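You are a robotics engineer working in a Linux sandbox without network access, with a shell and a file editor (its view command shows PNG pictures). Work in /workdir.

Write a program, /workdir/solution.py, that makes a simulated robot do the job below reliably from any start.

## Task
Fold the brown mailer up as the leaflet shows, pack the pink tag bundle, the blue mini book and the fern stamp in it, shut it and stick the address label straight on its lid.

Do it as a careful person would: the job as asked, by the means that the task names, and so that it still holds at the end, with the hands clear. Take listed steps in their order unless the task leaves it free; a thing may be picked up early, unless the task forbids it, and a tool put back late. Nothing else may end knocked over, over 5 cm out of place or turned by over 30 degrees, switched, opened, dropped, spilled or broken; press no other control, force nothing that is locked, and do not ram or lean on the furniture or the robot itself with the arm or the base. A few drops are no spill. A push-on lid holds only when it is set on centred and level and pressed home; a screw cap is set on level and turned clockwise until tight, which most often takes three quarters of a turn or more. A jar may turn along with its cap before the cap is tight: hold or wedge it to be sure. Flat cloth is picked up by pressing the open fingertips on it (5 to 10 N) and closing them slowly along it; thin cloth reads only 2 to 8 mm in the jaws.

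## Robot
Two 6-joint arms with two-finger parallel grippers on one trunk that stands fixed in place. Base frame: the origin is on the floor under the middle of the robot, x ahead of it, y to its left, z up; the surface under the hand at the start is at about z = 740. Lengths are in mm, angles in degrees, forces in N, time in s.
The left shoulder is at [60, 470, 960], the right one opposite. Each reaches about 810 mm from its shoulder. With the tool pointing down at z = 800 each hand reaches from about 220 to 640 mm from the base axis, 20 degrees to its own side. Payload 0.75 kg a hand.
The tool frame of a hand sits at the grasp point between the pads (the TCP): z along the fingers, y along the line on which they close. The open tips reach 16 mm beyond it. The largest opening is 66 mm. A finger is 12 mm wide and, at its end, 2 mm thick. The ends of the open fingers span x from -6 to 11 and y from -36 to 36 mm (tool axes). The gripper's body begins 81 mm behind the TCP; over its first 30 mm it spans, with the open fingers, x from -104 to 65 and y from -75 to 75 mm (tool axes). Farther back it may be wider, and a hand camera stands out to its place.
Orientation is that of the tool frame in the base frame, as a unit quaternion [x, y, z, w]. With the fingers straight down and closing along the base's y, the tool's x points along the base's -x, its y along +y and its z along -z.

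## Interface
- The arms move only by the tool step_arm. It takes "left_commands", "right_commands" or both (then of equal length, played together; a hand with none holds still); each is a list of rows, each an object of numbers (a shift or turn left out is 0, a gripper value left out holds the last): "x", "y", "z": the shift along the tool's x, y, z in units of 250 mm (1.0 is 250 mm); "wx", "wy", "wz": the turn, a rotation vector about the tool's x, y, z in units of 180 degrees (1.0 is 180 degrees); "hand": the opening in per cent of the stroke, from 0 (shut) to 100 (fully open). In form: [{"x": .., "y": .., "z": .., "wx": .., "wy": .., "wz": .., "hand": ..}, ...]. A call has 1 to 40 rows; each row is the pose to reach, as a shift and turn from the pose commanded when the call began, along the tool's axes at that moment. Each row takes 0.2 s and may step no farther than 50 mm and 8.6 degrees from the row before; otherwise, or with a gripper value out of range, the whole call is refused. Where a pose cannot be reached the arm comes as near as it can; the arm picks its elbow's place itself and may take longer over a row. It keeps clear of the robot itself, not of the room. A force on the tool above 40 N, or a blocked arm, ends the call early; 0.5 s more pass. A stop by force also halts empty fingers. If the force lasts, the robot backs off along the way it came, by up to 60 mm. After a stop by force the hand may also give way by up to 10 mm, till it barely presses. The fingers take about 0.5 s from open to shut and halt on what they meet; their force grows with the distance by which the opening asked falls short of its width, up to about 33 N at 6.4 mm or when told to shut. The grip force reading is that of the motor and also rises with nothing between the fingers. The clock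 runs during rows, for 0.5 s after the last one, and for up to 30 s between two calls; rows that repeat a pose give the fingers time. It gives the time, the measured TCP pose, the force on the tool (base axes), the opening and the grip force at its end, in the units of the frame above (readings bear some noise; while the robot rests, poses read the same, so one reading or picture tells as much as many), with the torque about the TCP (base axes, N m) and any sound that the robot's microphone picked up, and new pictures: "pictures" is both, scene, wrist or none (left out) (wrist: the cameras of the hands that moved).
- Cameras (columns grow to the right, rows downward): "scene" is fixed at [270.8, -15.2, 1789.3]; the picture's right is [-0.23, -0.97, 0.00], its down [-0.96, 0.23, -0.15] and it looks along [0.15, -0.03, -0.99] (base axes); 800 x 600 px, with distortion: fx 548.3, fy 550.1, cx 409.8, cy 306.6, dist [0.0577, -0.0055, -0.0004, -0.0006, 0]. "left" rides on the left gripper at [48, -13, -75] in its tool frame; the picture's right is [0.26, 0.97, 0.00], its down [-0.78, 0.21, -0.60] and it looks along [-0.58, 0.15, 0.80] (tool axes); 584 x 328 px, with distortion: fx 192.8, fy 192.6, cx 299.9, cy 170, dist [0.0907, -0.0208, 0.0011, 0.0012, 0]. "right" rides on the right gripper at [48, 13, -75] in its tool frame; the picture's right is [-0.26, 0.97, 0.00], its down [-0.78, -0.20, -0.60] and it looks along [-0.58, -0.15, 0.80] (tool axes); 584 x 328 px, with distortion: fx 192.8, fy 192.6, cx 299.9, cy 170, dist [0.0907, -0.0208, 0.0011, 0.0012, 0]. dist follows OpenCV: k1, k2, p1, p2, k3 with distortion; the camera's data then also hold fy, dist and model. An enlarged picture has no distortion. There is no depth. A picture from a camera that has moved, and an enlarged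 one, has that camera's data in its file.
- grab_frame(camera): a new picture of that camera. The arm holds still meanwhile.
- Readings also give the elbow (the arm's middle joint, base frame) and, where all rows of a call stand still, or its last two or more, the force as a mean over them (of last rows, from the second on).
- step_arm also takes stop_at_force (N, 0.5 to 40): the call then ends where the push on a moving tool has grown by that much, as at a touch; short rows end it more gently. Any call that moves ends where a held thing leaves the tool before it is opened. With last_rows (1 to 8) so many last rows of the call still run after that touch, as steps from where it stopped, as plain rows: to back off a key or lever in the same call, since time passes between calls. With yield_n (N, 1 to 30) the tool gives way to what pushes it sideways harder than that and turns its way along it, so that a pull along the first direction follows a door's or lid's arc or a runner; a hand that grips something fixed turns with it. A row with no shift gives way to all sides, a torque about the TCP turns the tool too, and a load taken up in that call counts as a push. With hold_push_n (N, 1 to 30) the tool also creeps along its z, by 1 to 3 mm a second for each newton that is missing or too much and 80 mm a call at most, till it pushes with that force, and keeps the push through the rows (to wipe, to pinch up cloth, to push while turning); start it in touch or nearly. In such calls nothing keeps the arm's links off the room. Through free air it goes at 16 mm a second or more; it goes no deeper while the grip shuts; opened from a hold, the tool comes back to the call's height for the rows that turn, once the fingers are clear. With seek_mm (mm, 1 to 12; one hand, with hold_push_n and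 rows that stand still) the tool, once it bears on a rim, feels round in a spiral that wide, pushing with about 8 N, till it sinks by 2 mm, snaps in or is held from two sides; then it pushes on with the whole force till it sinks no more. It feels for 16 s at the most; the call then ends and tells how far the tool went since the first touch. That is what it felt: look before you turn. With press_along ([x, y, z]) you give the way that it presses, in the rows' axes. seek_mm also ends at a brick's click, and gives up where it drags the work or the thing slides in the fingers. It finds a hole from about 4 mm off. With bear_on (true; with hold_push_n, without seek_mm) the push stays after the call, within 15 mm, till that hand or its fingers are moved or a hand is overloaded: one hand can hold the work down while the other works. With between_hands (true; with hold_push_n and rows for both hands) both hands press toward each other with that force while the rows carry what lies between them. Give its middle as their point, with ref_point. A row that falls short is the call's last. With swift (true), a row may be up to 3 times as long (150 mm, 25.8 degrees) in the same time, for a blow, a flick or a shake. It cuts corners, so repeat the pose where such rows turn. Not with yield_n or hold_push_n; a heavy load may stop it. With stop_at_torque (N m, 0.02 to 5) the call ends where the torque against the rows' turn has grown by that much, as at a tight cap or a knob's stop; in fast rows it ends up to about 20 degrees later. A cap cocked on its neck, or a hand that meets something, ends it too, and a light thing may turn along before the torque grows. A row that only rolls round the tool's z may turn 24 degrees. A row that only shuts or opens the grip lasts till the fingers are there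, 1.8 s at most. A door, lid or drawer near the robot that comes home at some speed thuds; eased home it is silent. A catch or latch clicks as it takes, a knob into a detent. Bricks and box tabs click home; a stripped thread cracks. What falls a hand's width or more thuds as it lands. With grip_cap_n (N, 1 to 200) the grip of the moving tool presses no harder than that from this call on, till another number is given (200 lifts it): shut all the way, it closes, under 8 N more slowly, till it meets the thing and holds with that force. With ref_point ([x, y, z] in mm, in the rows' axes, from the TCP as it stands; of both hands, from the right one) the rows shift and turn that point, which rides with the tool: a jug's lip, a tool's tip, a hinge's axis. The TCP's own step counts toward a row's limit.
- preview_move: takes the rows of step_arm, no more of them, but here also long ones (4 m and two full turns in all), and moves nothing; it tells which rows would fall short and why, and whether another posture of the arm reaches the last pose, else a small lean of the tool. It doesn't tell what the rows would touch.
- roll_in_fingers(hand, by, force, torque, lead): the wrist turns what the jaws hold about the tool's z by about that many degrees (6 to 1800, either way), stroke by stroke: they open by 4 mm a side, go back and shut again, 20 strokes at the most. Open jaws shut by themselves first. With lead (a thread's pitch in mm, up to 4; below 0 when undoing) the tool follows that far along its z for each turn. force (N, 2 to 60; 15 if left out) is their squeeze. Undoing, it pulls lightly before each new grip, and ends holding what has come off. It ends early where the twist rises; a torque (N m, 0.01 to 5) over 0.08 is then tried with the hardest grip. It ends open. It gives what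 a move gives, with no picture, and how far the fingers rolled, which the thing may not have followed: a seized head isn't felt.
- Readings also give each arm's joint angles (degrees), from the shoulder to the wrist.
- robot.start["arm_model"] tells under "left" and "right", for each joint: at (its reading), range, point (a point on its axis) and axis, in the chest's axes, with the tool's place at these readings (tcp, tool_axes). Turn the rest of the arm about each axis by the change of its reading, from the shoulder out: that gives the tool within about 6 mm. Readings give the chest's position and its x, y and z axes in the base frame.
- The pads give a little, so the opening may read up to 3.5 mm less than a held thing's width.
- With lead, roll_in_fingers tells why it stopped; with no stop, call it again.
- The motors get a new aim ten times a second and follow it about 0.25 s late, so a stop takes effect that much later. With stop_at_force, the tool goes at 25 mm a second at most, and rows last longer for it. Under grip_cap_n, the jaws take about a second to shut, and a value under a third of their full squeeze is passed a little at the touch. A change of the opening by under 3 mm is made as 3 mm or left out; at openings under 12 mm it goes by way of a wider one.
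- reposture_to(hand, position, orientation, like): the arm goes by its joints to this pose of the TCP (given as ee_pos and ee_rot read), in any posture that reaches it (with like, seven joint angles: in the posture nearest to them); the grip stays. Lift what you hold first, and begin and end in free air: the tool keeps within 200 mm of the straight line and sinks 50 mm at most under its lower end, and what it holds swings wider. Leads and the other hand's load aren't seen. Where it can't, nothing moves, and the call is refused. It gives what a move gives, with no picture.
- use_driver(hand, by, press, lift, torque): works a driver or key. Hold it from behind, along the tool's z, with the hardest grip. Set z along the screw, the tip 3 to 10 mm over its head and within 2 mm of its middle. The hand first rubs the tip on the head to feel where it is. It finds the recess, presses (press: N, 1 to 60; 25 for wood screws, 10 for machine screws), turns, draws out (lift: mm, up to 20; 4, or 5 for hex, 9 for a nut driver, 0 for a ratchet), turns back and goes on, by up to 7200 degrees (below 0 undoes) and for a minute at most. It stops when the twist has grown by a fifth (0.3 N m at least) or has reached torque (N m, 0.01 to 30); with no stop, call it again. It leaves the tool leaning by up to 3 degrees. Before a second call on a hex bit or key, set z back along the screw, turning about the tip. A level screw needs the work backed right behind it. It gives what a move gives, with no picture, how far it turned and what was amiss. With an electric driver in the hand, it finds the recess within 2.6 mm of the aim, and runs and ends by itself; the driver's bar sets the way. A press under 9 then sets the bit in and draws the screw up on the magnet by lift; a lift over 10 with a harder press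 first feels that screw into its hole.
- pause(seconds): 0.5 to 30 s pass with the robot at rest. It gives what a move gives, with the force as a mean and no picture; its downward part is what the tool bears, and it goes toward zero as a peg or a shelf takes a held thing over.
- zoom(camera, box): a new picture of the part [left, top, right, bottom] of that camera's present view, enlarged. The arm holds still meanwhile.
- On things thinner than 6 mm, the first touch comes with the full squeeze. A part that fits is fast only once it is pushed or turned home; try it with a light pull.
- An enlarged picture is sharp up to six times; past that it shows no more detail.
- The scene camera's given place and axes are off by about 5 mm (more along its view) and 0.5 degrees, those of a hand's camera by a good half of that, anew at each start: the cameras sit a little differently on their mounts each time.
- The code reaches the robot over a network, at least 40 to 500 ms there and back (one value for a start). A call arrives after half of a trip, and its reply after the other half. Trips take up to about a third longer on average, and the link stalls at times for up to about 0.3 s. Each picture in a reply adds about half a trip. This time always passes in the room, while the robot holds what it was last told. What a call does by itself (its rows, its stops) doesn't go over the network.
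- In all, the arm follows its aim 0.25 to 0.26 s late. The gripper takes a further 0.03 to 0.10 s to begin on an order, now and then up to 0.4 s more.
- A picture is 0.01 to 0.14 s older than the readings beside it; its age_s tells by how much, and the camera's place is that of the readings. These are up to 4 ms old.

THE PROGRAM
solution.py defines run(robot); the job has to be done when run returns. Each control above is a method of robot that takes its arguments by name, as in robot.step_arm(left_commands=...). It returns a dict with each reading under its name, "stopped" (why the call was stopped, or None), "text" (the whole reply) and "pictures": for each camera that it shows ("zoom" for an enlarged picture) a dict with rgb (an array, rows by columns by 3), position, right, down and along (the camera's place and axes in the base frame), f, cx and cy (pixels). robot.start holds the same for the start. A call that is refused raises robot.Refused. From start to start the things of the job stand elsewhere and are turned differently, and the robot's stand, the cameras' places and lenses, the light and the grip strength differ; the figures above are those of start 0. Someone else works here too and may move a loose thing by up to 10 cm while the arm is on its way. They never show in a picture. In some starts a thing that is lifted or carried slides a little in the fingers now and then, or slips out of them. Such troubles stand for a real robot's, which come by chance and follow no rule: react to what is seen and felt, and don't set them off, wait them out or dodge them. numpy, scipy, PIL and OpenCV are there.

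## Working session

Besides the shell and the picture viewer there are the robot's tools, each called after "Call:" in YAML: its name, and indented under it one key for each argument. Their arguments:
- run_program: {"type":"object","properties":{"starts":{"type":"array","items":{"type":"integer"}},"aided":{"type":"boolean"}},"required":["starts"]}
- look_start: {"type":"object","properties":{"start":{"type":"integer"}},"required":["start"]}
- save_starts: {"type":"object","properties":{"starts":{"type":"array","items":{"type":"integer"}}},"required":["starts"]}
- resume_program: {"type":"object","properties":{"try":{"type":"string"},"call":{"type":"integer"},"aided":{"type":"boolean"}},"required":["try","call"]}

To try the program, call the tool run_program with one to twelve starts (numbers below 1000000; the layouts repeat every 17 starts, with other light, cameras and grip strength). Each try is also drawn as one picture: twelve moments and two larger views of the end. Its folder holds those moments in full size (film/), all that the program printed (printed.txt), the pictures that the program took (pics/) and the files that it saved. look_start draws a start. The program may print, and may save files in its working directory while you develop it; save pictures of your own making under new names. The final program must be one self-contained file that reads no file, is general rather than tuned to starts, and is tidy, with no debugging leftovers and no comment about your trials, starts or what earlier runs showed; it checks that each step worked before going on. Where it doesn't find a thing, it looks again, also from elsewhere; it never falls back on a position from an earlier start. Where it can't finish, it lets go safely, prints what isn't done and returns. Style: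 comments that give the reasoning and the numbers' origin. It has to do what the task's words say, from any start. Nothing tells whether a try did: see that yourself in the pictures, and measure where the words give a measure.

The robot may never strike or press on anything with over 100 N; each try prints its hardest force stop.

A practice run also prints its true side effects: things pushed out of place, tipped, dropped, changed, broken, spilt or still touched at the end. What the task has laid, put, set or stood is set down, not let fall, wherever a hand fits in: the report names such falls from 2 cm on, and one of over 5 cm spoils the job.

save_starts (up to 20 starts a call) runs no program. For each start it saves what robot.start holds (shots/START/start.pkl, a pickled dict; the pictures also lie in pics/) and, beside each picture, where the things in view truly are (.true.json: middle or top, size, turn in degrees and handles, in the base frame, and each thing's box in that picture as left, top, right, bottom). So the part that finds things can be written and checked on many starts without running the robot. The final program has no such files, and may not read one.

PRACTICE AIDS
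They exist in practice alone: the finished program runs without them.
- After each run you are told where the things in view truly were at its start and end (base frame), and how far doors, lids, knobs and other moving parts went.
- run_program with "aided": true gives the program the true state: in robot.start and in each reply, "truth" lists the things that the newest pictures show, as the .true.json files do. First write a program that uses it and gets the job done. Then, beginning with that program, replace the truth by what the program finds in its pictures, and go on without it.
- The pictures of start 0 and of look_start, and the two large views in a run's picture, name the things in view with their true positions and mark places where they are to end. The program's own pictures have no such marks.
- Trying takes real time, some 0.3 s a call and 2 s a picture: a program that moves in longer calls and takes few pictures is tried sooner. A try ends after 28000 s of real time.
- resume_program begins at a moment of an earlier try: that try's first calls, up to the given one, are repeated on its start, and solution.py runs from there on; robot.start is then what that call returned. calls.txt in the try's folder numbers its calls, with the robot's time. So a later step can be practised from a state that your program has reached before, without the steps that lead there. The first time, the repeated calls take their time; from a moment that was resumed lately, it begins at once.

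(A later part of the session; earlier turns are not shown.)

```bash
cd /workdir && cat dev.py mk.sh mk_mock.sh x3.py l.sh p.sh s.py; ls; ls runs 2>/dev/null | tail -20
```

```text
# ---- dev helpers
import pickle,base64,os,io,traceback,time,sys
np.set_printoptions(precision=1, suppress=True, linewidth=220)
PEEK=False; STATE=None; TRUTH=False; STOP_AT=None; MOCKED=False; CAP=6
class Spy:
    def __init__(s,r): s.r=r; s.start=r.start; s.Refused=r.Refused; s.n=0; s.truth={}; s.t=0; s.pics=[]; s.count=0; s.all=[]
    def __getattr__(s,name):
        f=getattr(s.r,name)
        def g(**k):
            r=f(**k); s.n+=1; s.t=r.get('t',s.t)
            if name in('zoom','grab_frame'): s.truth.update({t['name']:t for t in r.get('truth') or []}); s.pics.append(s.n)
            for p in r.get('pictures',{}).values(): p['idx']=s.count; s.count+=1
            for l in r['text'].split('\n'):
                if name in('step_arm','reposture_to') and not l.startswith(('t:','left_','right_','chest','left joints','right joints','taken','stops so far','stopped in')) and l and not MOCKED: print('  NOTE',s.n,l[:200])
            return r
        return g
def part_name(t):
    w=t['name'].split()[2:]; s={'left':' L','right':' R'}.get(w[0],''); w=' '.join(w[1:] if s else w)
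    return {'front wall':'front','back wall':'back','tuck flap':'flap','lid wing':'wing','outer wall':'outer','wall top':'top','inner wall':'inner'}.get(w,w)+s
def centre_of(n):
    o=np.array(PANELS[n][3],float); return (o.min(0)+o.max(0))/2
def true_state(T,guess):
    m=T.get('brown mailer')
    if m is None: return None,set()
    parts={part_name(t):t for t in T.values() if 'now' in t and t['name'].startswith('brown')}
    M=Mailer(m['centre'][0],m['centre'][1],wrap(m['yaw']+90),{**guess,**{n:t['now'] for n,t in parts.items()}})
    free=set()
    for n in parts:
        p=PANELS[n][0]
        while p!='bottom': free.add(p); p=PANELS[p][0]
    free=sorted(free-set(parts))
    if free:
        from scipy.optimize import least_squares
        f=lambda x:np.concatenate([M.copy(dict(zip(free,x))).point(n,*centre_of(n))-vec(*t['centre']) for n,t in parts.items()]+[0.02*(x-[M.folds[n] for n in free])])
        M.folds.update(zip(free,least_squares(f,[M.folds[n] for n in free]).x))
    M.tilt=m.get('tilt',0)
    return M,set(parts)|set(free)
def mine(b,p):
    c,off=b.OFF; return turn(Z*off[2])@(vec(*p)-c)+c+vec(off[0],off[1],0)
def short(M,known=NAMES,skip=True):
    return ' '.join('%s=%.0f%s'%(n.replace('front','F').replace('back','B').replace('ear','e').replace('inner','i').replace('outer','o').replace('top','t').replace('wing','w').replace(' ',''),M.folds[n],'?'*(n not in known)) for n in NAMES if abs(M.folds[n])>1.5)+' @%.0f,%.0f,%.1f'%(M.x,M.y,M.yaw)
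def caller():
    f=sys._getframe(1); out=[]
    while f:
        n=f.f_code.co_name
        if n not in('track','look','<lambda>','until','run','real_run','wrapped','<module>','<listcomp>','<genexpr>') and n in globals() or n in('moved','hold','clamp','steady','slide'): out.append(n)
        f=f.f_back
    return '<'.join(out[:3])
def record(b,kind,shots,**more):
    if MOCKED: return
    d=dict(kind=kind,shots=[(s.idx,s.arm and s.arm.side,s.arm and s.q) for s in shots],scene_error=b.scene_error,
           arms={a.side:dict(offsets=a.offsets,mount=a.mount,q=a.q,duty=b.duty[a],width=a.width) for a in b.arms},truth=dict(b.link.truth),OFF=getattr(b,'OFF',None),**more)
    with open('look_%04d.pkl'%b.link.n,'wb') as f: pickle.dump(d,f)
real_shot=Shot.__init__; TAKEN=[]
def shot_init(s,picture,arm=None):
    real_shot(s,picture,arm); s.idx=picture.get('idx'); TAKEN.append((s.idx,arm and arm.side,arm and arm.q))
Shot.__init__=shot_init
def plain(M): return M and (M.x,M.y,M.yaw,dict(M.folds))
real_shots=Bench.shots
def spy_shots(b,points):
    b.link.truth.clear(); b.taken=real_shots(b,points); return b.taken
Bench.shots=spy_shots
real_track=globals().get('track'); real_follow=follow; QS=[]
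def follow(*a):
    out=real_follow(*a); QS.append(round(float(out[1]),2)); return out
def track(b,mailer,loose):
    if MOCKED: b.shots(mailer.outline()); return mailer
    t0=time.process_time(); seen=None; QS.clear()
    if real_track:
        try: seen=real_track(b,mailer,loose)
        except Failed as e:
            print('  track failed',e)
            if not TRUTH: record(b,'track',b.taken,prior=plain(mailer),loose=loose,true=None,known=set(),where=caller()); raise
    else: b.shots(mailer.outline())
    shots=b.taken; pics=list(b.link.pics); dt=time.process_time()-t0
    T,known=true_state(b.link.truth,(seen or mailer).folds)
    if TRUTH and (T is None or set(loose[:4])-known):
        for c in('scene','left','right'): b.link.grab_frame(camera=c)
        T,known=true_state(b.link.truth,(seen or mailer).folds)
    b.link.pics=pics; tilt=0
    if T and hasattr(b,'OFF'): tilt=T.tilt; T=Mailer(*mine(b,(T.x,T.y,0))[:2],T.yaw+b.OFF[1][2],T.folds)
    record(b,'track',shots,prior=plain(mailer),loose=loose,true=plain(T),known=known,where=caller(),seen=plain(seen))
    line='%d %ds %s: %s'%(b.link.n,b.link.t,caller(),short(T,known) if T else short(seen or mailer))+(' tilt %d'%tilt if tilt else '')
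    if T and seen:
        bad={n:round(seen.folds[n]-T.folds[n]) for n in known if abs(seen.folds[n]-T.folds[n])>(1.9 if n in('front','back') and T.folds[n]>50 else 4 if n[:3] not in('top','inn') else 25)}
        line+=' | err %.1f %.1f %.1f %s'%(seen.x-T.x,seen.y-T.y,seen.yaw-T.yaw,bad or '')
    print(line,'q',*QS)
    return (T or seen or mailer) if TRUTH else seen
def true_thing(b,name,size):
    t=b.link.truth.get(name)
    if t: return Thing(mine(b,t['centre']),t['yaw']+b.OFF[1][2]+90*(t['size'][1]>t['size'][0]),size)
def truth_of(b,name):
    T=hasattr(b,'OFF') and true_thing(b,name.replace('label','address label'),SIZES[name])
    if T and name=='label': T.yaw=wrap(T.yaw,180)
    return T or None
real_rec=recognise; LAST=[None]
def recognise(*a):
    LAST[0]=(1,np.zeros(3),0) if MOCKED else real_rec(*a); return LAST[0]
real_spot=spot_thing
def spot_thing(b,shot,name,guess,reach,*a):
    if MOCKED:
        b.link.grab_frame(camera='scene'); T=truth_of(b,name); T.yaw=guess.yaw+wrap(T.yaw-guess.yaw,180); return guess if b.stuck else T
    seen=real_spot(b,shot,name,guess,reach,*a); T=truth_of(b,name)
    record(b,'spot',[shot],name=name,guess=(guess.centre,guess.yaw),reach=reach,mailer=plain(b.mailer))
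    print(b.link.n,'spot',name,shot.arm and shot.arm.side[0],'%.2f'%LAST[0][0],seen and (seen.centre.round(),round(seen.yaw)),seen and T and ('err',(seen.centre-T.centre).round(),round(wrap(seen.yaw-T.yaw,180))))
    return seen
real_lih=label_in_hand
def label_in_hand(b,arm,swivel):
    out=real_lih(b,arm,swivel); print(b.link.n,'label in hand',LAST[0],out,'width',arm.width); return out
real_measure=measure_robot
def measure_robot(b):
    if MOCKED:
        b.link.grab_frame(camera='scene'); b.mailer=true_state(b.link.truth,{})[0]; park(b,*b.arms)
    else: real_measure(b)
    T=true_state(b.link.truth,{})[0]
    if T: b.OFF=vec(T.x,T.y,0),vec(b.mailer.x-T.x,b.mailer.y-T.y,b.mailer.yaw-T.yaw)
    MOCKED or print('survey',short(b.mailer),T and b.OFF[1],b.left.offsets,b.right.offsets)
class Pk(pickle.Pickler):
    def persistent_id(s,o): return o.__name__ if isinstance(o,type) and o.__module__==Arm.__module__ else None
class Unpk(pickle.Unpickler):
    def persistent_load(s,n): return globals()[n]
def save(b):
    if MOCKED: return
    d={k:v for k,v in b.__dict__.items() if k not in('link','reply','taken','cameras')}
    cams={a:{**s.__dict__,'tint':None,'given':{**s.given.__dict__,'rgb':s.given.rgb.shape}} for a,s in b.cameras.items()}
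    with open('ck_%04d.pkl'%b.link.n,'wb') as f: Pk(f).dump((d,cams,b.link.n))
real_until=Bench.until
def until(b,done,step,*a,**k):
    if STATE and b.mailer and b.mailer.folds['back ear L']>60 and {'raise_front','raise_back','bend_back','set_wall'}&set(step.__code__.co_names): return
    if STATE and b.mailer and b.mailer.folds['outer L']>30 and 'step' in step.__code__.co_freevars: return
    def logged():
        if b.mailer: save(b)
        if STOP_AT and STOP_AT(b): end(); raise SystemExit
        try: step()
        except Failed:
            print('  FAILED at',b.link.n,'>'.join('%s:%d'%(f.name,f.lineno) for f in traceback.extract_tb(sys.exc_info()[2])[1:] if f.name!='<lambda>'))
            if MOCKED: raise SystemExit
            raise
    if a and CAP: a=(min(a[0],CAP),)
    return real_until(b,done,logged,*a,**k)
Bench.until=until
def peek(b,tag):
    if MOCKED: return
    b.link.truth.clear(); pics=list(b.link.pics)
    for c in('scene','left','right'): b.link.grab_frame(camera=c)
    T,known=true_state(b.link.truth,{})
    if T: print('  %d peek %s'%(b.link.n,tag),short(Mailer(*mine(b,(T.x,T.y,0))[:2],T.yaw+b.OFF[1][2],T.folds),known),'tilt',T.tilt)
real_wait=Robot.wait
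def wait(b,seconds):
    real_wait(b,seconds)
    if PEEK and seconds>10 and sys._getframe(1).f_code.co_name!='fold_front_ear': peek(b,'dwell')
Robot.wait=wait
real_move=Robot.move
def move(b,paths,*a,**k):
    try: return real_move(b,paths,*a,**k)
    finally:
        if not MOCKED and b.mailer:
            f=sys._getframe(1)
            if PEEK and f.f_code.co_name=='roll_strip' and k.get('step')==2: peek(b,'iron %s'%[round(x) for x in next(iter(paths)).miss()])
            with open('trace.txt','a') as o: o.write('%d %s:%d '%(b.link.n,f.f_code.co_name,f.f_lineno)+' | '.join('%s tip %s miss %s F %s w %.1f'%(h.side[0],b.mailer.local(h.pose()[0]).round(),h.miss()@b.mailer.R,(h.force@b.mailer.R).round(),h.width) for h in paths)+'\n')
Robot.move=move
real_grip=Bench.grip
def grip(b,arm,force):
    real_grip(b,arm,force)
    if MOCKED: arm.width=next((s[1] for n,s in ITEMS.items() if n not in b.packed),0) if force==8 else 2.2
    else: print('  %d grip %.1f miss %s'%(b.link.n,arm.width,arm.miss()))
Bench.grip=grip
real_init=Bench.__init__
def init(b,link):
    if STATE is None: return real_init(b,link)
    d,cams,n=Unpk(io.BytesIO(base64.b64decode(STATE))).load(); b.__dict__.update(d); b.link=link; link.n=n; b.reply=link.start; b.cameras={}
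    for a,s in cams.items():
        v=object.__new__(View); v.__dict__.update(s['given']); v.rgb=np.zeros(v.rgb,np.uint8); c=b.cameras[a]=object.__new__(Shot); c.__dict__.update(s); c.given=v
Bench.__init__=init
def end(): print("\n"*(0 if MOCKED else 4000))
real_run=run
def run(robot):
    try: real_run(Spy(robot))
    except SystemExit: return
    except Exception: print('CRASH',traceback.format_exc()[-900:])
    end()
real_peel=peel_label
def peel_label(b,arm):
    s=real_peel(b,arm); print('label style',s,'tilt',round(np.degrees(np.arccos(abs(arm.pose()[1][2,1]))))); return s
# sh mk.sh [extra.py|-] [run call]
cat src/*.py dev.py > solution.py
if [ -n "$1" ] && [ "$1" != - ]; then cat $1 >> solution.py; fi
if [ -n "$2" ]; then f=$(ls runs/$2*/ck_$(printf %04d $3).pkl | tail -1); echo "STATE='$(base64 -w0 $f)'" >> solution.py; echo $f; fi
python3 -m py_compile solution.py
export OMP_NUM_THREADS=1; sh mk.sh x1.py; python3 mock.py "$@" 2>&1 | grep -v '^     \|^  from\|^slide\|roll_strip\|raise_back\|bend_back\|^$'; sh mk.sh
Bench.place=lambda *a:None
m2=Robot.move
def move2(b,paths,*a,**k):
    f=sys._getframe(1)
    if f.f_code.co_name=='roll_strip' and k.get('step')==2:
        peek(b,'before'); m2(b,paths,*a,**k); peek(b,'iron %s'%next(iter(paths)).miss()); b.nxt=True
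    elif getattr(b,'nxt',0):
        arm=next(iter(paths))
        for p in paths[arm][1:]:
            m2(b,{arm:[p]},*a,**k); peek(b,'then %s'%arm.miss())
        end(); raise SystemExit
    else: m2(b,paths,*a,**k)
Robot.move=move2
# l.sh run [from] [to] : compact log
grep -v '^$' runs/$1/printed.txt | grep -v ' spot .* None 0\|moved<' | sed -E 's/ [A-Za-z]+=-?[0-9]+\?//g; s/<fold_box//; s/<shut_box//; s/; letting go and looking again//; s/approached as far as the arm can//' | awk -v a=${2:-0} -v b=${3:-9999} '{ if ($1+0>0) n=$1+0; if (n>=a && n<=b) print }' | cut -c1-${4:-200}
d=$(ls -d runs/${1}* | tail -1); echo $d; grep -v '^$' $d/printed.txt | cut -c1-${2:-260}
# s.py run n,n,..  : show looks with true model
import sys
from v import *
r=Run(sys.argv[1]); ims=[]
for n in sys.argv[2].split(','):
    d=load(r,int(n)); 
    T=Mailer(*d['true']) if d.get('true') and len(sys.argv)>4 else None
    row=[draw(s.view(r.se),[(T,(0,255,255))] if T else []) for s in d['S']]
    ims+=row+[row[0]*0]*(3-len(row))
sheet(ims,3,w=int(sys.argv[3]) if len(sys.argv)>3 else 520)
__pycache__
dev.py
dry.py
e.py
ed.py
ev.py
ev2.py
g.py
k.py
l.sh
lib1.py
ls_looks.py
mk.sh
mk_mock.sh
mock.py
old
p.sh
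pics
q.sh
runs
s.py
shots
solution.py
src
start0
t1.py
t10.py
t2.py
t3.py
t4.py
t5.py
t6.py
t60.py
t61.py
t62.py
t63.py
t64.py
t65.py
t66.py
t67.py
t7.py
t70.py
t71.py
t72.py
t73.py
t74.py
t75.py
t76.py
t8.py
t9.py
util.py
v.py
view
x1.py
x2.py
x3.py
059_start2
060_start2
061_start13
061_start14
061_start4
061_start7
063_start1
063_start10
063_start12
063_start13
063_start14
063_start15
063_start16
063_start3
063_start5
063_start6
063_start7
063_start8
064_start8
065_start8
```

```bash
cd /workdir && sh p.sh 065 220; for d in runs/063_start*; do echo $d; grep -E 'curl_strip|roll_strip|build_side' $d/printed.txt | grep -v 'moved<\|FAILED' | sed -E 's/ [A-Za-z]+=-?[0-9]+\?//g; s/<fold_box//; s/<build_side//; s/ (F|B)e[LR]=[0-9-]+//g; s/ w[LR]=[0-9-]+//g; s/\|.*//' | cut -c1-120 | head -12; done
```

```text
runs/065_start8
695 spot pink tag bundle None 0.66 (array([427., 340., 748.]), 81) ('err', array([-3., -2.,  0.]), -1)
697 spot blue mini book None 0.60 (array([521., 367., 748.]), -27) ('err', array([-4., -5.,  0.]), -4)
699 spot fern stamp None 0.52 (array([355., 319., 748.]), -81) ('err', array([-2., -2.,  0.]), -4)
701 spot label None 0.74 (array([ 407., -324.,  815.]), 9) ('err', array([-1.,  2.,  0.]), 0)
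713 1269s moved<hold<build_side: F=88 B=88 FeL=90 BeL=88? oL=90 tL=81 iL=98 FeR=88 BeR=88 oR=38 iR=18 @344,117,-29.3 | err -1.0 -0.2 0.3 {'front ear L': -4} q -0.51 0.84
  FAILED at 713 build_side:1747>hold:1289>moved:1261
the mailer has moved; letting go and looking again
719 1283s fold_box: F=89 B=89 lid=-3 flap=2? FeL=90 BeL=90 oL=90 tL=81 iL=98 FeR=88? BeR=88? oR=39 iR=18 @344,117,-29.3 | err -0.4 -0.8 0.2 {'front ear L': -4} q 0.81
727 1296s moved<hold<build_side: F=88 B=88 FeL=90 BeL=90 oL=90 tL=81 iL=98 FeR=88 BeR=88 oR=38? tR=7? iR=14? @344,117,-29.3 | err -0.4 -0.4 0.2 {'front ear L': -4} q 0.84
  736 peek before F=88 B=90 lid=-4 FeL=90 BeL=90 oL=90 tL=81 iL=98 FeR=88 BeR=88 oR=62 tR=10 iR=92 @344,117,-29.3 tilt 0
  740 peek iron [1.8 0.3 1.9] F=88 B=90 FeL=90 BeL=90 oL=90 tL=81 iL=98 FeR=88 BeR=88 oR=74 tR=10 iR=102 @344,117,-29.3 tilt 0
  744 peek then [ 0.6 -3.6 -1.8] F=88 B=89 FeL=90 oL=90 tL=81 iL=98 FeR=88 BeR=88 oR=77 tR=9 iR=100 @344,117,-29.3 tilt 0
  748 peek then [ 0.8 -3.3 -3.1] F=88 B=89 FeL=90 oL=90 tL=81 iL=98 FeR=89 BeR=89 oR=80 tR=8 iR=97 @344,117,-29.3 tilt 0
  752 peek then [-1.3 -3.5 -3.5] F=88 B=89 FeL=90 oL=90 tL=81 iL=98 FeR=89 BeR=89 oR=86 tR=8 iR=98 @344,117,-29.3 tilt 0
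  756 peek then [-0.3 -1.4 -1.4] F=88 B=90 FeL=90 BeL=90 oL=90 tL=81 iL=98 FeR=89 BeR=89 oR=84 tR=10 iR=116 @344,117,-29.3 tilt 0
runs/063_start1
runs/063_start10
runs/063_start12
runs/063_start13
491 854s hook: F=89 B=74 lid=-2 iL=17 @309,-9,-0.9 
513 898s curl_strip: F=87 B=72 oL=49 @307,-8,-0.9 
525 926s stand: B=85 oL=48 iL=19 @304,-9,-2.9 
538 948s stand: F=88 B=88 lid=-2 oL=48 iL=19 @301,-8,-4.9 
556 984s roll_strip: F=86 B=85 oL=90 tL=82 iL=37 @302,-10,-5.9 
565 993s roll_strip: F=87 B=87 oL=90 tL=82 iL=99 @303,-10,-5.9 
575 1009s build_side: F=88 B=89 lid=-2 oL=90 tL=81 iL=98 @331,32,0.1 
618 1061s hook: F=89 B=89 lid=-2 oL=90 tL=81 iL=98 iR=20 @331,31,0.1 
641 1105s curl_strip: F=88 B=88 oL=90 tL=81 iL=98 @330,29,-0.9 
652 1130s roll_strip: F=88 B=88 oL=86 tL=78 iL=98 oR=90 tR=77 iR=42 @330,29,-0.9 
661 1141s roll_strip: F=89 B=89 oL=86 tL=78 iL=98 oR=90 tR=83 iR=98 @328,26,0.1 
671 1157s build_side: F=90 B=89 oL=90 tL=81 oR=90 tR=82 iR=97 @363,-19,0.1 
runs/063_start14
runs/063_start15
487 865s hook: F=85 B=71 lid=-2 iL=16 @318,5,-1.4 
508 908s curl_strip: F=85 B=70 oL=48 @316,6,-0.4 
522 939s stand: F=86 B=85 lid=-2 oL=48 iL=18 @312,5,-3.4 
535 962s stand: F=86 B=86 oL=48 iL=18 @308,6,-5.4 
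554 999s roll_strip: F=85 B=84 oL=90 tL=84 iL=36 @316,-1,-10.4 
561 1008s roll_strip: F=87 B=87 oL=90 tL=81 iL=99 @320,0,-10.4 
571 1022s build_side: F=88 B=88 lid=-2 oL=90 tL=81 iL=99 @330,24,-0.4 
612 1074s hook: F=89 B=88 lid=-2 oL=90 tL=81 iL=99 iR=16 @329,25,-0.4 
636 1119s curl_strip: F=88 B=88 oL=90 tL=81 iL=99 @328,24,-0.4 
648 1145s roll_strip: F=88 B=88 oL=86 tL=78 iL=99 oR=90 tR=82 iR=36 @332,28,1.6 
658 1156s roll_strip: F=89 B=89 oL=87 tL=77 iL=99 oR=90 tR=81 iR=99 @336,28,1.6 
668 1173s build_side: F=90 B=90 lid=-2 oL=90 tL=81 oR=90 tR=81 iR=98 @363,-21,-0.4 
runs/063_start16
436 812s build_side: F=87 B=74 lid=-3 @324,-41,-0.1 
476 864s hook: F=87 B=74 lid=-3 iL=17 @324,-41,-0.1 
500 910s curl_strip: F=86 B=72 oL=49 @322,-39,0.9 
511 938s stand: B=86 lid=-4 oL=49 iL=19 @318,-39,-1.1 
521 958s stand: B=88 lid=-5 oL=48 iL=19 @317,-39,-2.1 
541 997s roll_strip: F=85 B=84 oL=90 tL=84 iL=38 @324,-46,-7.1 
550 1007s roll_strip: F=87 B=87 oL=90 tL=81 iL=99 @332,-44,-8.1 
560 1023s build_side: F=89 B=87 oL=90 tL=81 iL=99 oR=5 tR=-14 @332,45,0.9 
600 1075s hook: F=89 B=88 lid=-3 oL=90 tL=81 iL=99 iR=16 @332,48,-0.1 
621 1118s curl_strip: F=88 B=88 oL=90 tL=81 iL=99 @334,46,-0.1 
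631 1142s roll_strip: F=88 B=88 oL=87 tL=77 iL=99 oR=89 tR=85 iR=37 @342,54,3.9 
640 1154s roll_strip: F=89 B=89 oL=86 tL=78 iL=99 oR=90 tR=83 iR=97 @351,51,3.9 
runs/063_start3
runs/063_start5
runs/063_start6
482 859s build_side: F=89 B=67 @323,33,0.9 
525 913s hook: F=88 B=68 lid=-3 iL=18 @324,34,0.9 
548 958s curl_strip: F=86 B=67 oL=49 @323,35,0.9 
560 988s stand: F=87 B=81 lid=-3 oL=48 iL=19 @312,36,-5.1 
571 1010s stand: F=87 B=82 oL=48 iL=19 @304,38,-9.1 
584 1033s stand: F=87 B=84 lid=-3 oL=47 iL=19 @296,41,-14.1 
604 1073s roll_strip: F=85 B=83 oL=90 tL=66 iL=60 @297,37,-14.1 
614 1086s roll_strip: F=85 B=83 oL=86 tL=52 iL=81 @294,39,-14.1 
623 1099s roll_strip: F=85 B=83 oL=86 tL=50 iL=83 @291,41,-14.1 
626 1102s roll_strip: F=85 B=83 oL=85 tL=47 iL=82 @298,38,-10.1 
638 1126s roll_strip: F=85 B=83 @298,38,-10.1 
650 1152s stand: F=87 B=83 oL=49 tL=41 iL=67 @291,40,-13.1 
runs/063_start7
480 874s hook: F=87 B=71 iL=17 @312,-10,-2.7 
504 919s curl_strip: F=83 B=71 oL=49 @311,-8,-1.7 
516 948s stand: F=85 B=85 lid=-3 oL=49 iL=19 @307,-8,-3.7 
529 970s stand: F=84 B=87 lid=-2 oL=48 iL=19 @304,-8,-5.7 
runs/063_start8
544 983s hook: F=90 B=71 iL=20 @312,22,0.7 
565 1026s curl_strip: F=88 B=70 oL=49 @312,24,0.7 
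577 1056s stand: F=88 B=84 oL=48 iL=20 @308,24,-1.3 
588 1077s stand: F=89 B=86 oL=48 iL=20 @304,24,-3.3 
607 1115s roll_strip: F=86 B=84 oL=88 tL=81 iL=41 @305,19,-3.3 
616 1125s roll_strip: F=87 B=87 oL=90 tL=81 iL=99 @305,21,-3.3 
626 1140s build_side: F=88 B=89 lid=-3 oL=90 tL=81 iL=98 @319,24,-0.3 
669 1193s hook: F=88 B=89 lid=-4 oL=90 tL=81 iL=98 iR=17 @320,24,-1.3 
693 1239s curl_strip: F=88 B=88 oL=90 tL=81 iL=98 @319,24,-1.3 
705 1265s roll_strip: F=88 B=88 oL=90 tL=81 iL=98 oR=85 tR=10 iR=116 @319,24,-1.3 
715 1279s roll_strip: F=88 B=88 oL=87 tL=77 iL=98 oR=86 tR=35 iR=102 @318,19,0.7 
725 1291s roll_strip: F=88 B=88 oL=87 tL=77 iL=98 oR=86 tR=39 iR=96 @321,20,1.7 
```

```bash
cd /workdir && for s in 8 13 15 16; do echo $s; grep 'curl_strip' runs/063_start$s/trace.txt | cut -c1-130 | awk 'NR%5==4'; done; grep -n 'NOTE' runs/063_start8/printed.txt | tail -8 | cut -c1-200; cat mock.py | head -120
```

```text
8
557 curl_strip:1633 l tip [-35.  85. 114.] miss [-1.7  3.5 -4. ] F [-5. 10. -4.] w 2.0
685 curl_strip:1633 r tip [-16. -93. 124.] miss [ 16.8 -11.3   6.4] F [ -5. -18.   8.] w 3.6
13
505 curl_strip:1633 l tip [-35.  84. 113.] miss [-1.8  2.7 -4.6] F [-4. 11. -4.] w 1.8
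633 curl_strip:1633 r tip [-16. -90. 128.] miss [17.4 -8.5 10.1] F [ -8. -20.   9.] w 3.2
15
500 curl_strip:1633 l tip [-35.  85. 114.] miss [-2.5  3.6 -4.3] F [-6. 10. -4.] w 1.8
628 curl_strip:1633 r tip [-17. -92. 127.] miss [ 15.6 -10.7   9.1] F [ -8. -20.   9.] w 3.2
16
492 curl_strip:1633 l tip [-33.  84. 113.] miss [-0.4  2.  -4.9] F [-4. 12. -4.] w 1.8
613 curl_strip:1633 r tip [-17. -91. 131.] miss [16.  -9.7 12.5] F [ -8. -19.   9.] w 3.1
40:  NOTE 614 heard: click, click
"""kinematic stand-in: python3 mock.py start  (runs solution.py; checks row limits, reach; renders a crude picture)"""
import sys,pickle,json,copy,numpy as np,cv2
G={'__name__':'__main__'}; exec(compile(open('solution.py').read(),'solution.py','exec'),G); globals().update({k:v for k,v in G.items() if k[0]!='_'})
class Refused(Exception): pass
G['STIFFNESS']*=1e6; G['MOCKED']=True
def hand_pts(w):
    P=[]
    for z in (-81,-111): P+=[(x,y,z) for x in(-22,22) for y in(-75,-37,0,37,75)]+[(x,y,z) for x in(-104,-60,65) for y in(-28,28)]
    P+=[(x,y,-200) for x in(-35,35) for y in(-35,35)]
    for sg in(1,-1): P+=[(x,sg*(w/2+y),z) for x,y,z in((-17,25,-46),(36,25,-46),(-10,14,-15),(22,14,-15))]
    return np.array(P,float)
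WARN={}
def warn(k,v,n):
    if k not in WARN or n>WARN[k]+3: print('MOCK call',n,G['caller'](),k,v)
    WARN[k]=n
class Mock:
    Refused=Refused
    def __init__(s,k):
        s.start=pickle.load(open(f'shots/{k}/start.pkl','rb')); T=json.load(open(f'shots/{k}/pics/000_scene.true.json'))
        if isinstance(T,dict): T=[v for v in T.values() if isinstance(v,list)][0]
        for c in('left','right'): T+=json.load(open(f'shots/{k}/pics/000_{c}.true.json'))['things']
        s.start['truth']=s.truth=T; s.things={t['name']:t for t in T}; s.t=0; s.n=0; s.n0=0
        s.arms={h:Arm(h,s.start) for h in('left','right')}; s.mount={}
        for h,a in s.arms.items():
            a.w=66; p=s.start['pictures'][h]; tcp,R=a.tool
            s.mount[h]=(R.T@(p['position']-tcp),R.T@np.column_stack([p['right'],p['down'],p['along']])); a.aim=a.q
    def adopt(s,bot,more):
        for a in bot.arms:
            b=s.arms[a.side]; b.q=a.q.copy(); b.told=a.told; b.aim=b.solve(a.told[0]+a.told[1]@TIP,a.told[1],a.q)
        s.n0=bot.link.n
        if 'M' in more: s.M=more['M']
    def pic(s,c):
        p=dict(s.start['pictures'][c])
        if c!='scene':
            a=s.arms[c]; tcp,R=a.chain(a.q)[2:]; p['position']=tcp+R@s.mount[c][0]; p['right'],p['down'],p['along']=(R@s.mount[c][1]).T
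        return p
    def reply(s,cams=()):
        r={'t':round(s.t,1),'stopped':None,'text':'t: 0','pictures':{c:s.pic(c) for c in cams},'truth':s.truth}; s.n+=1
        for h,a in s.arms.items():
            p,R=a.chain(a.q)[2:]
            r.update({h+'_ee_pos':p,h+'_ee_rot':Rot.from_matrix(R).as_quat(),h+'_joint angles':np.insert(a.q,2,0),h+'_gripper_width':a.w,h+'_contact_force':[0,0,0],h+'_grasp_force':0,h+'_mean force':[0,0,0]})
        return r
    def land(s,a,p,R,like):
        q=a.solve(p+R@TIP,R,like)
        if q is None or a.margin(q)<-3: raise Refused('unreachable %s %s'%(a.side,p))
        if np.abs(q-a.aim).max()>25 and like is a.aim: print('MOCK: joint jump',a.side,(q-a.aim).round())
        P=p+hand_pts(a.w)@R.T; n=s.n+s.n0+1
        if abs(q[4])<9: warn(a.side+' singular',q.round(),n)
        if a.margin(q)<4: warn(a.side+' limit',q.round(),n)
        m=(P[:,0]<190)&(P[:,2]<840)
        if m.any(): warn(a.side+' platform',P[m][0].round(),n)
        if P[:-16,2].min()<762: warn(a.side+' low',P[P[:,2].argmin()].round(),n)
        a.P=P
        lab=s.things.get('address label')
        if lab:
            L=Thing(lab['centre'],wrap(lab['yaw']+90,180),SIZES['label']); F=Thing(L.at(38,0),L.yaw,SIZES['feeder']); Q=np.vstack([P,p+R@TIP]); Q=Q[Q[:,2]<820]
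            if len(Q) and F.gap(Q)<5: warn(a.side+' feeder',round(F.gap(Q)),n)
        for nm in ITEMS:
            t=s.things.get(nm); Q=np.vstack([P]+[p+R@(TIP+sg*a.w/2*Y) for sg in(1,-1)]); Q=Q[Q[:,2]<762]
            if t and len(Q) and s.floor(a)<20 and Thing(t['centre'],t['yaw'],t['size']).gap(Q)<8: warn(a.side+' '+nm,round(Thing(t['centre'],t['yaw'],t['size']).gap(Q)),n)
        for o in s.arms.values():
            if o is not a and hasattr(o,'P') and np.linalg.norm(P[:,None]-o.P,axis=2).min()<13: warn('hands near',np.linalg.norm(P[:,None]-o.P,axis=2).min().round(),n)
        d=q-a.aim; a.way=np.where(abs(d)>1e-3,np.sign(d),a.way); a.aim=q; a.told=(p,R); sag,band=a.lag(q); a.q=np.clip(a.q,q+sag-band,q+sag+band)
    def floor(s,a):
        f=sys._getframe()
        while f:
            n=f.f_code.co_name
            if n=='pack': return f.f_locals['thing'].size[1]
            if n in('fold_wing','roll_strip'): return 9
            f=f.f_back
        return 2.2
    def step_arm(s,pictures=None,**k):
        for h,a in s.arms.items():
            rows=k.get(h+'_commands')
            if not rows: continue
            assert 1<=len(rows)<=40; p0,R0=a.told
            for r in rows:
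                p=p0+R0@vec(r['x'],r['y'],r['z'])*250; R=R0@turn(vec(r['wx'],r['wy'],r['wz'])*180)
                if np.linalg.norm(p-a.told[0])>50 or np.linalg.norm(turn_of(R@a.told[1].T))>8.6: raise Refused('row too long %s %s'%(p-a.told[0],turn_of(R@a.told[1].T)))
                s.land(a,p,R,a.aim); a.w=max(r['hand']*.66,s.floor(a))
            n=len(rows)
        s.t+=0.2*n+0.7
        s.pinches=getattr(s,'pinches',0)+(k.get('grip_cap_n')==30)
        if k.get('grip_cap_n')==30 and s.pinches%3==0: return {**s.reply(),'text':'heard: click, click'}
        return s.reply([h for h in s.arms if k.get(h+'_commands')]*(pictures in('wrist','both'))+['scene']*(pictures in('scene','both')))
    def reposture_to(s,hand,position,orientation,like):
        s.land(s.arms[hand],vec(*position),Rot.from_quat(orientation).as_matrix(),np.array(like)[JOINTS]); s.t+=2.5; return s.reply()
    def pause(s,seconds): s.t+=seconds; return s.reply()
    def preview_move(s,**k): return {'text':'ok'}
    def grab_frame(s,camera): s.n+=1; return {'text':'','pictures':{camera:s.pic(camera)},'truth':s.truth}
    def zoom(s,camera,box): s.n+=1; return {'text':'','pictures':{'zoom':s.pic(camera)},'truth':s.truth}
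if __name__=='__main__':
    for k in sys.argv[1:]:
        m=Mock(int(k)); G['MOCK']=m; import os; os.makedirs('/tmp/mock',exist_ok=True); os.chdir('/tmp/mock'); G['run'](m); os.chdir('/workdir'); print('start',k,'t',round(m.t),'calls',m.n)
```

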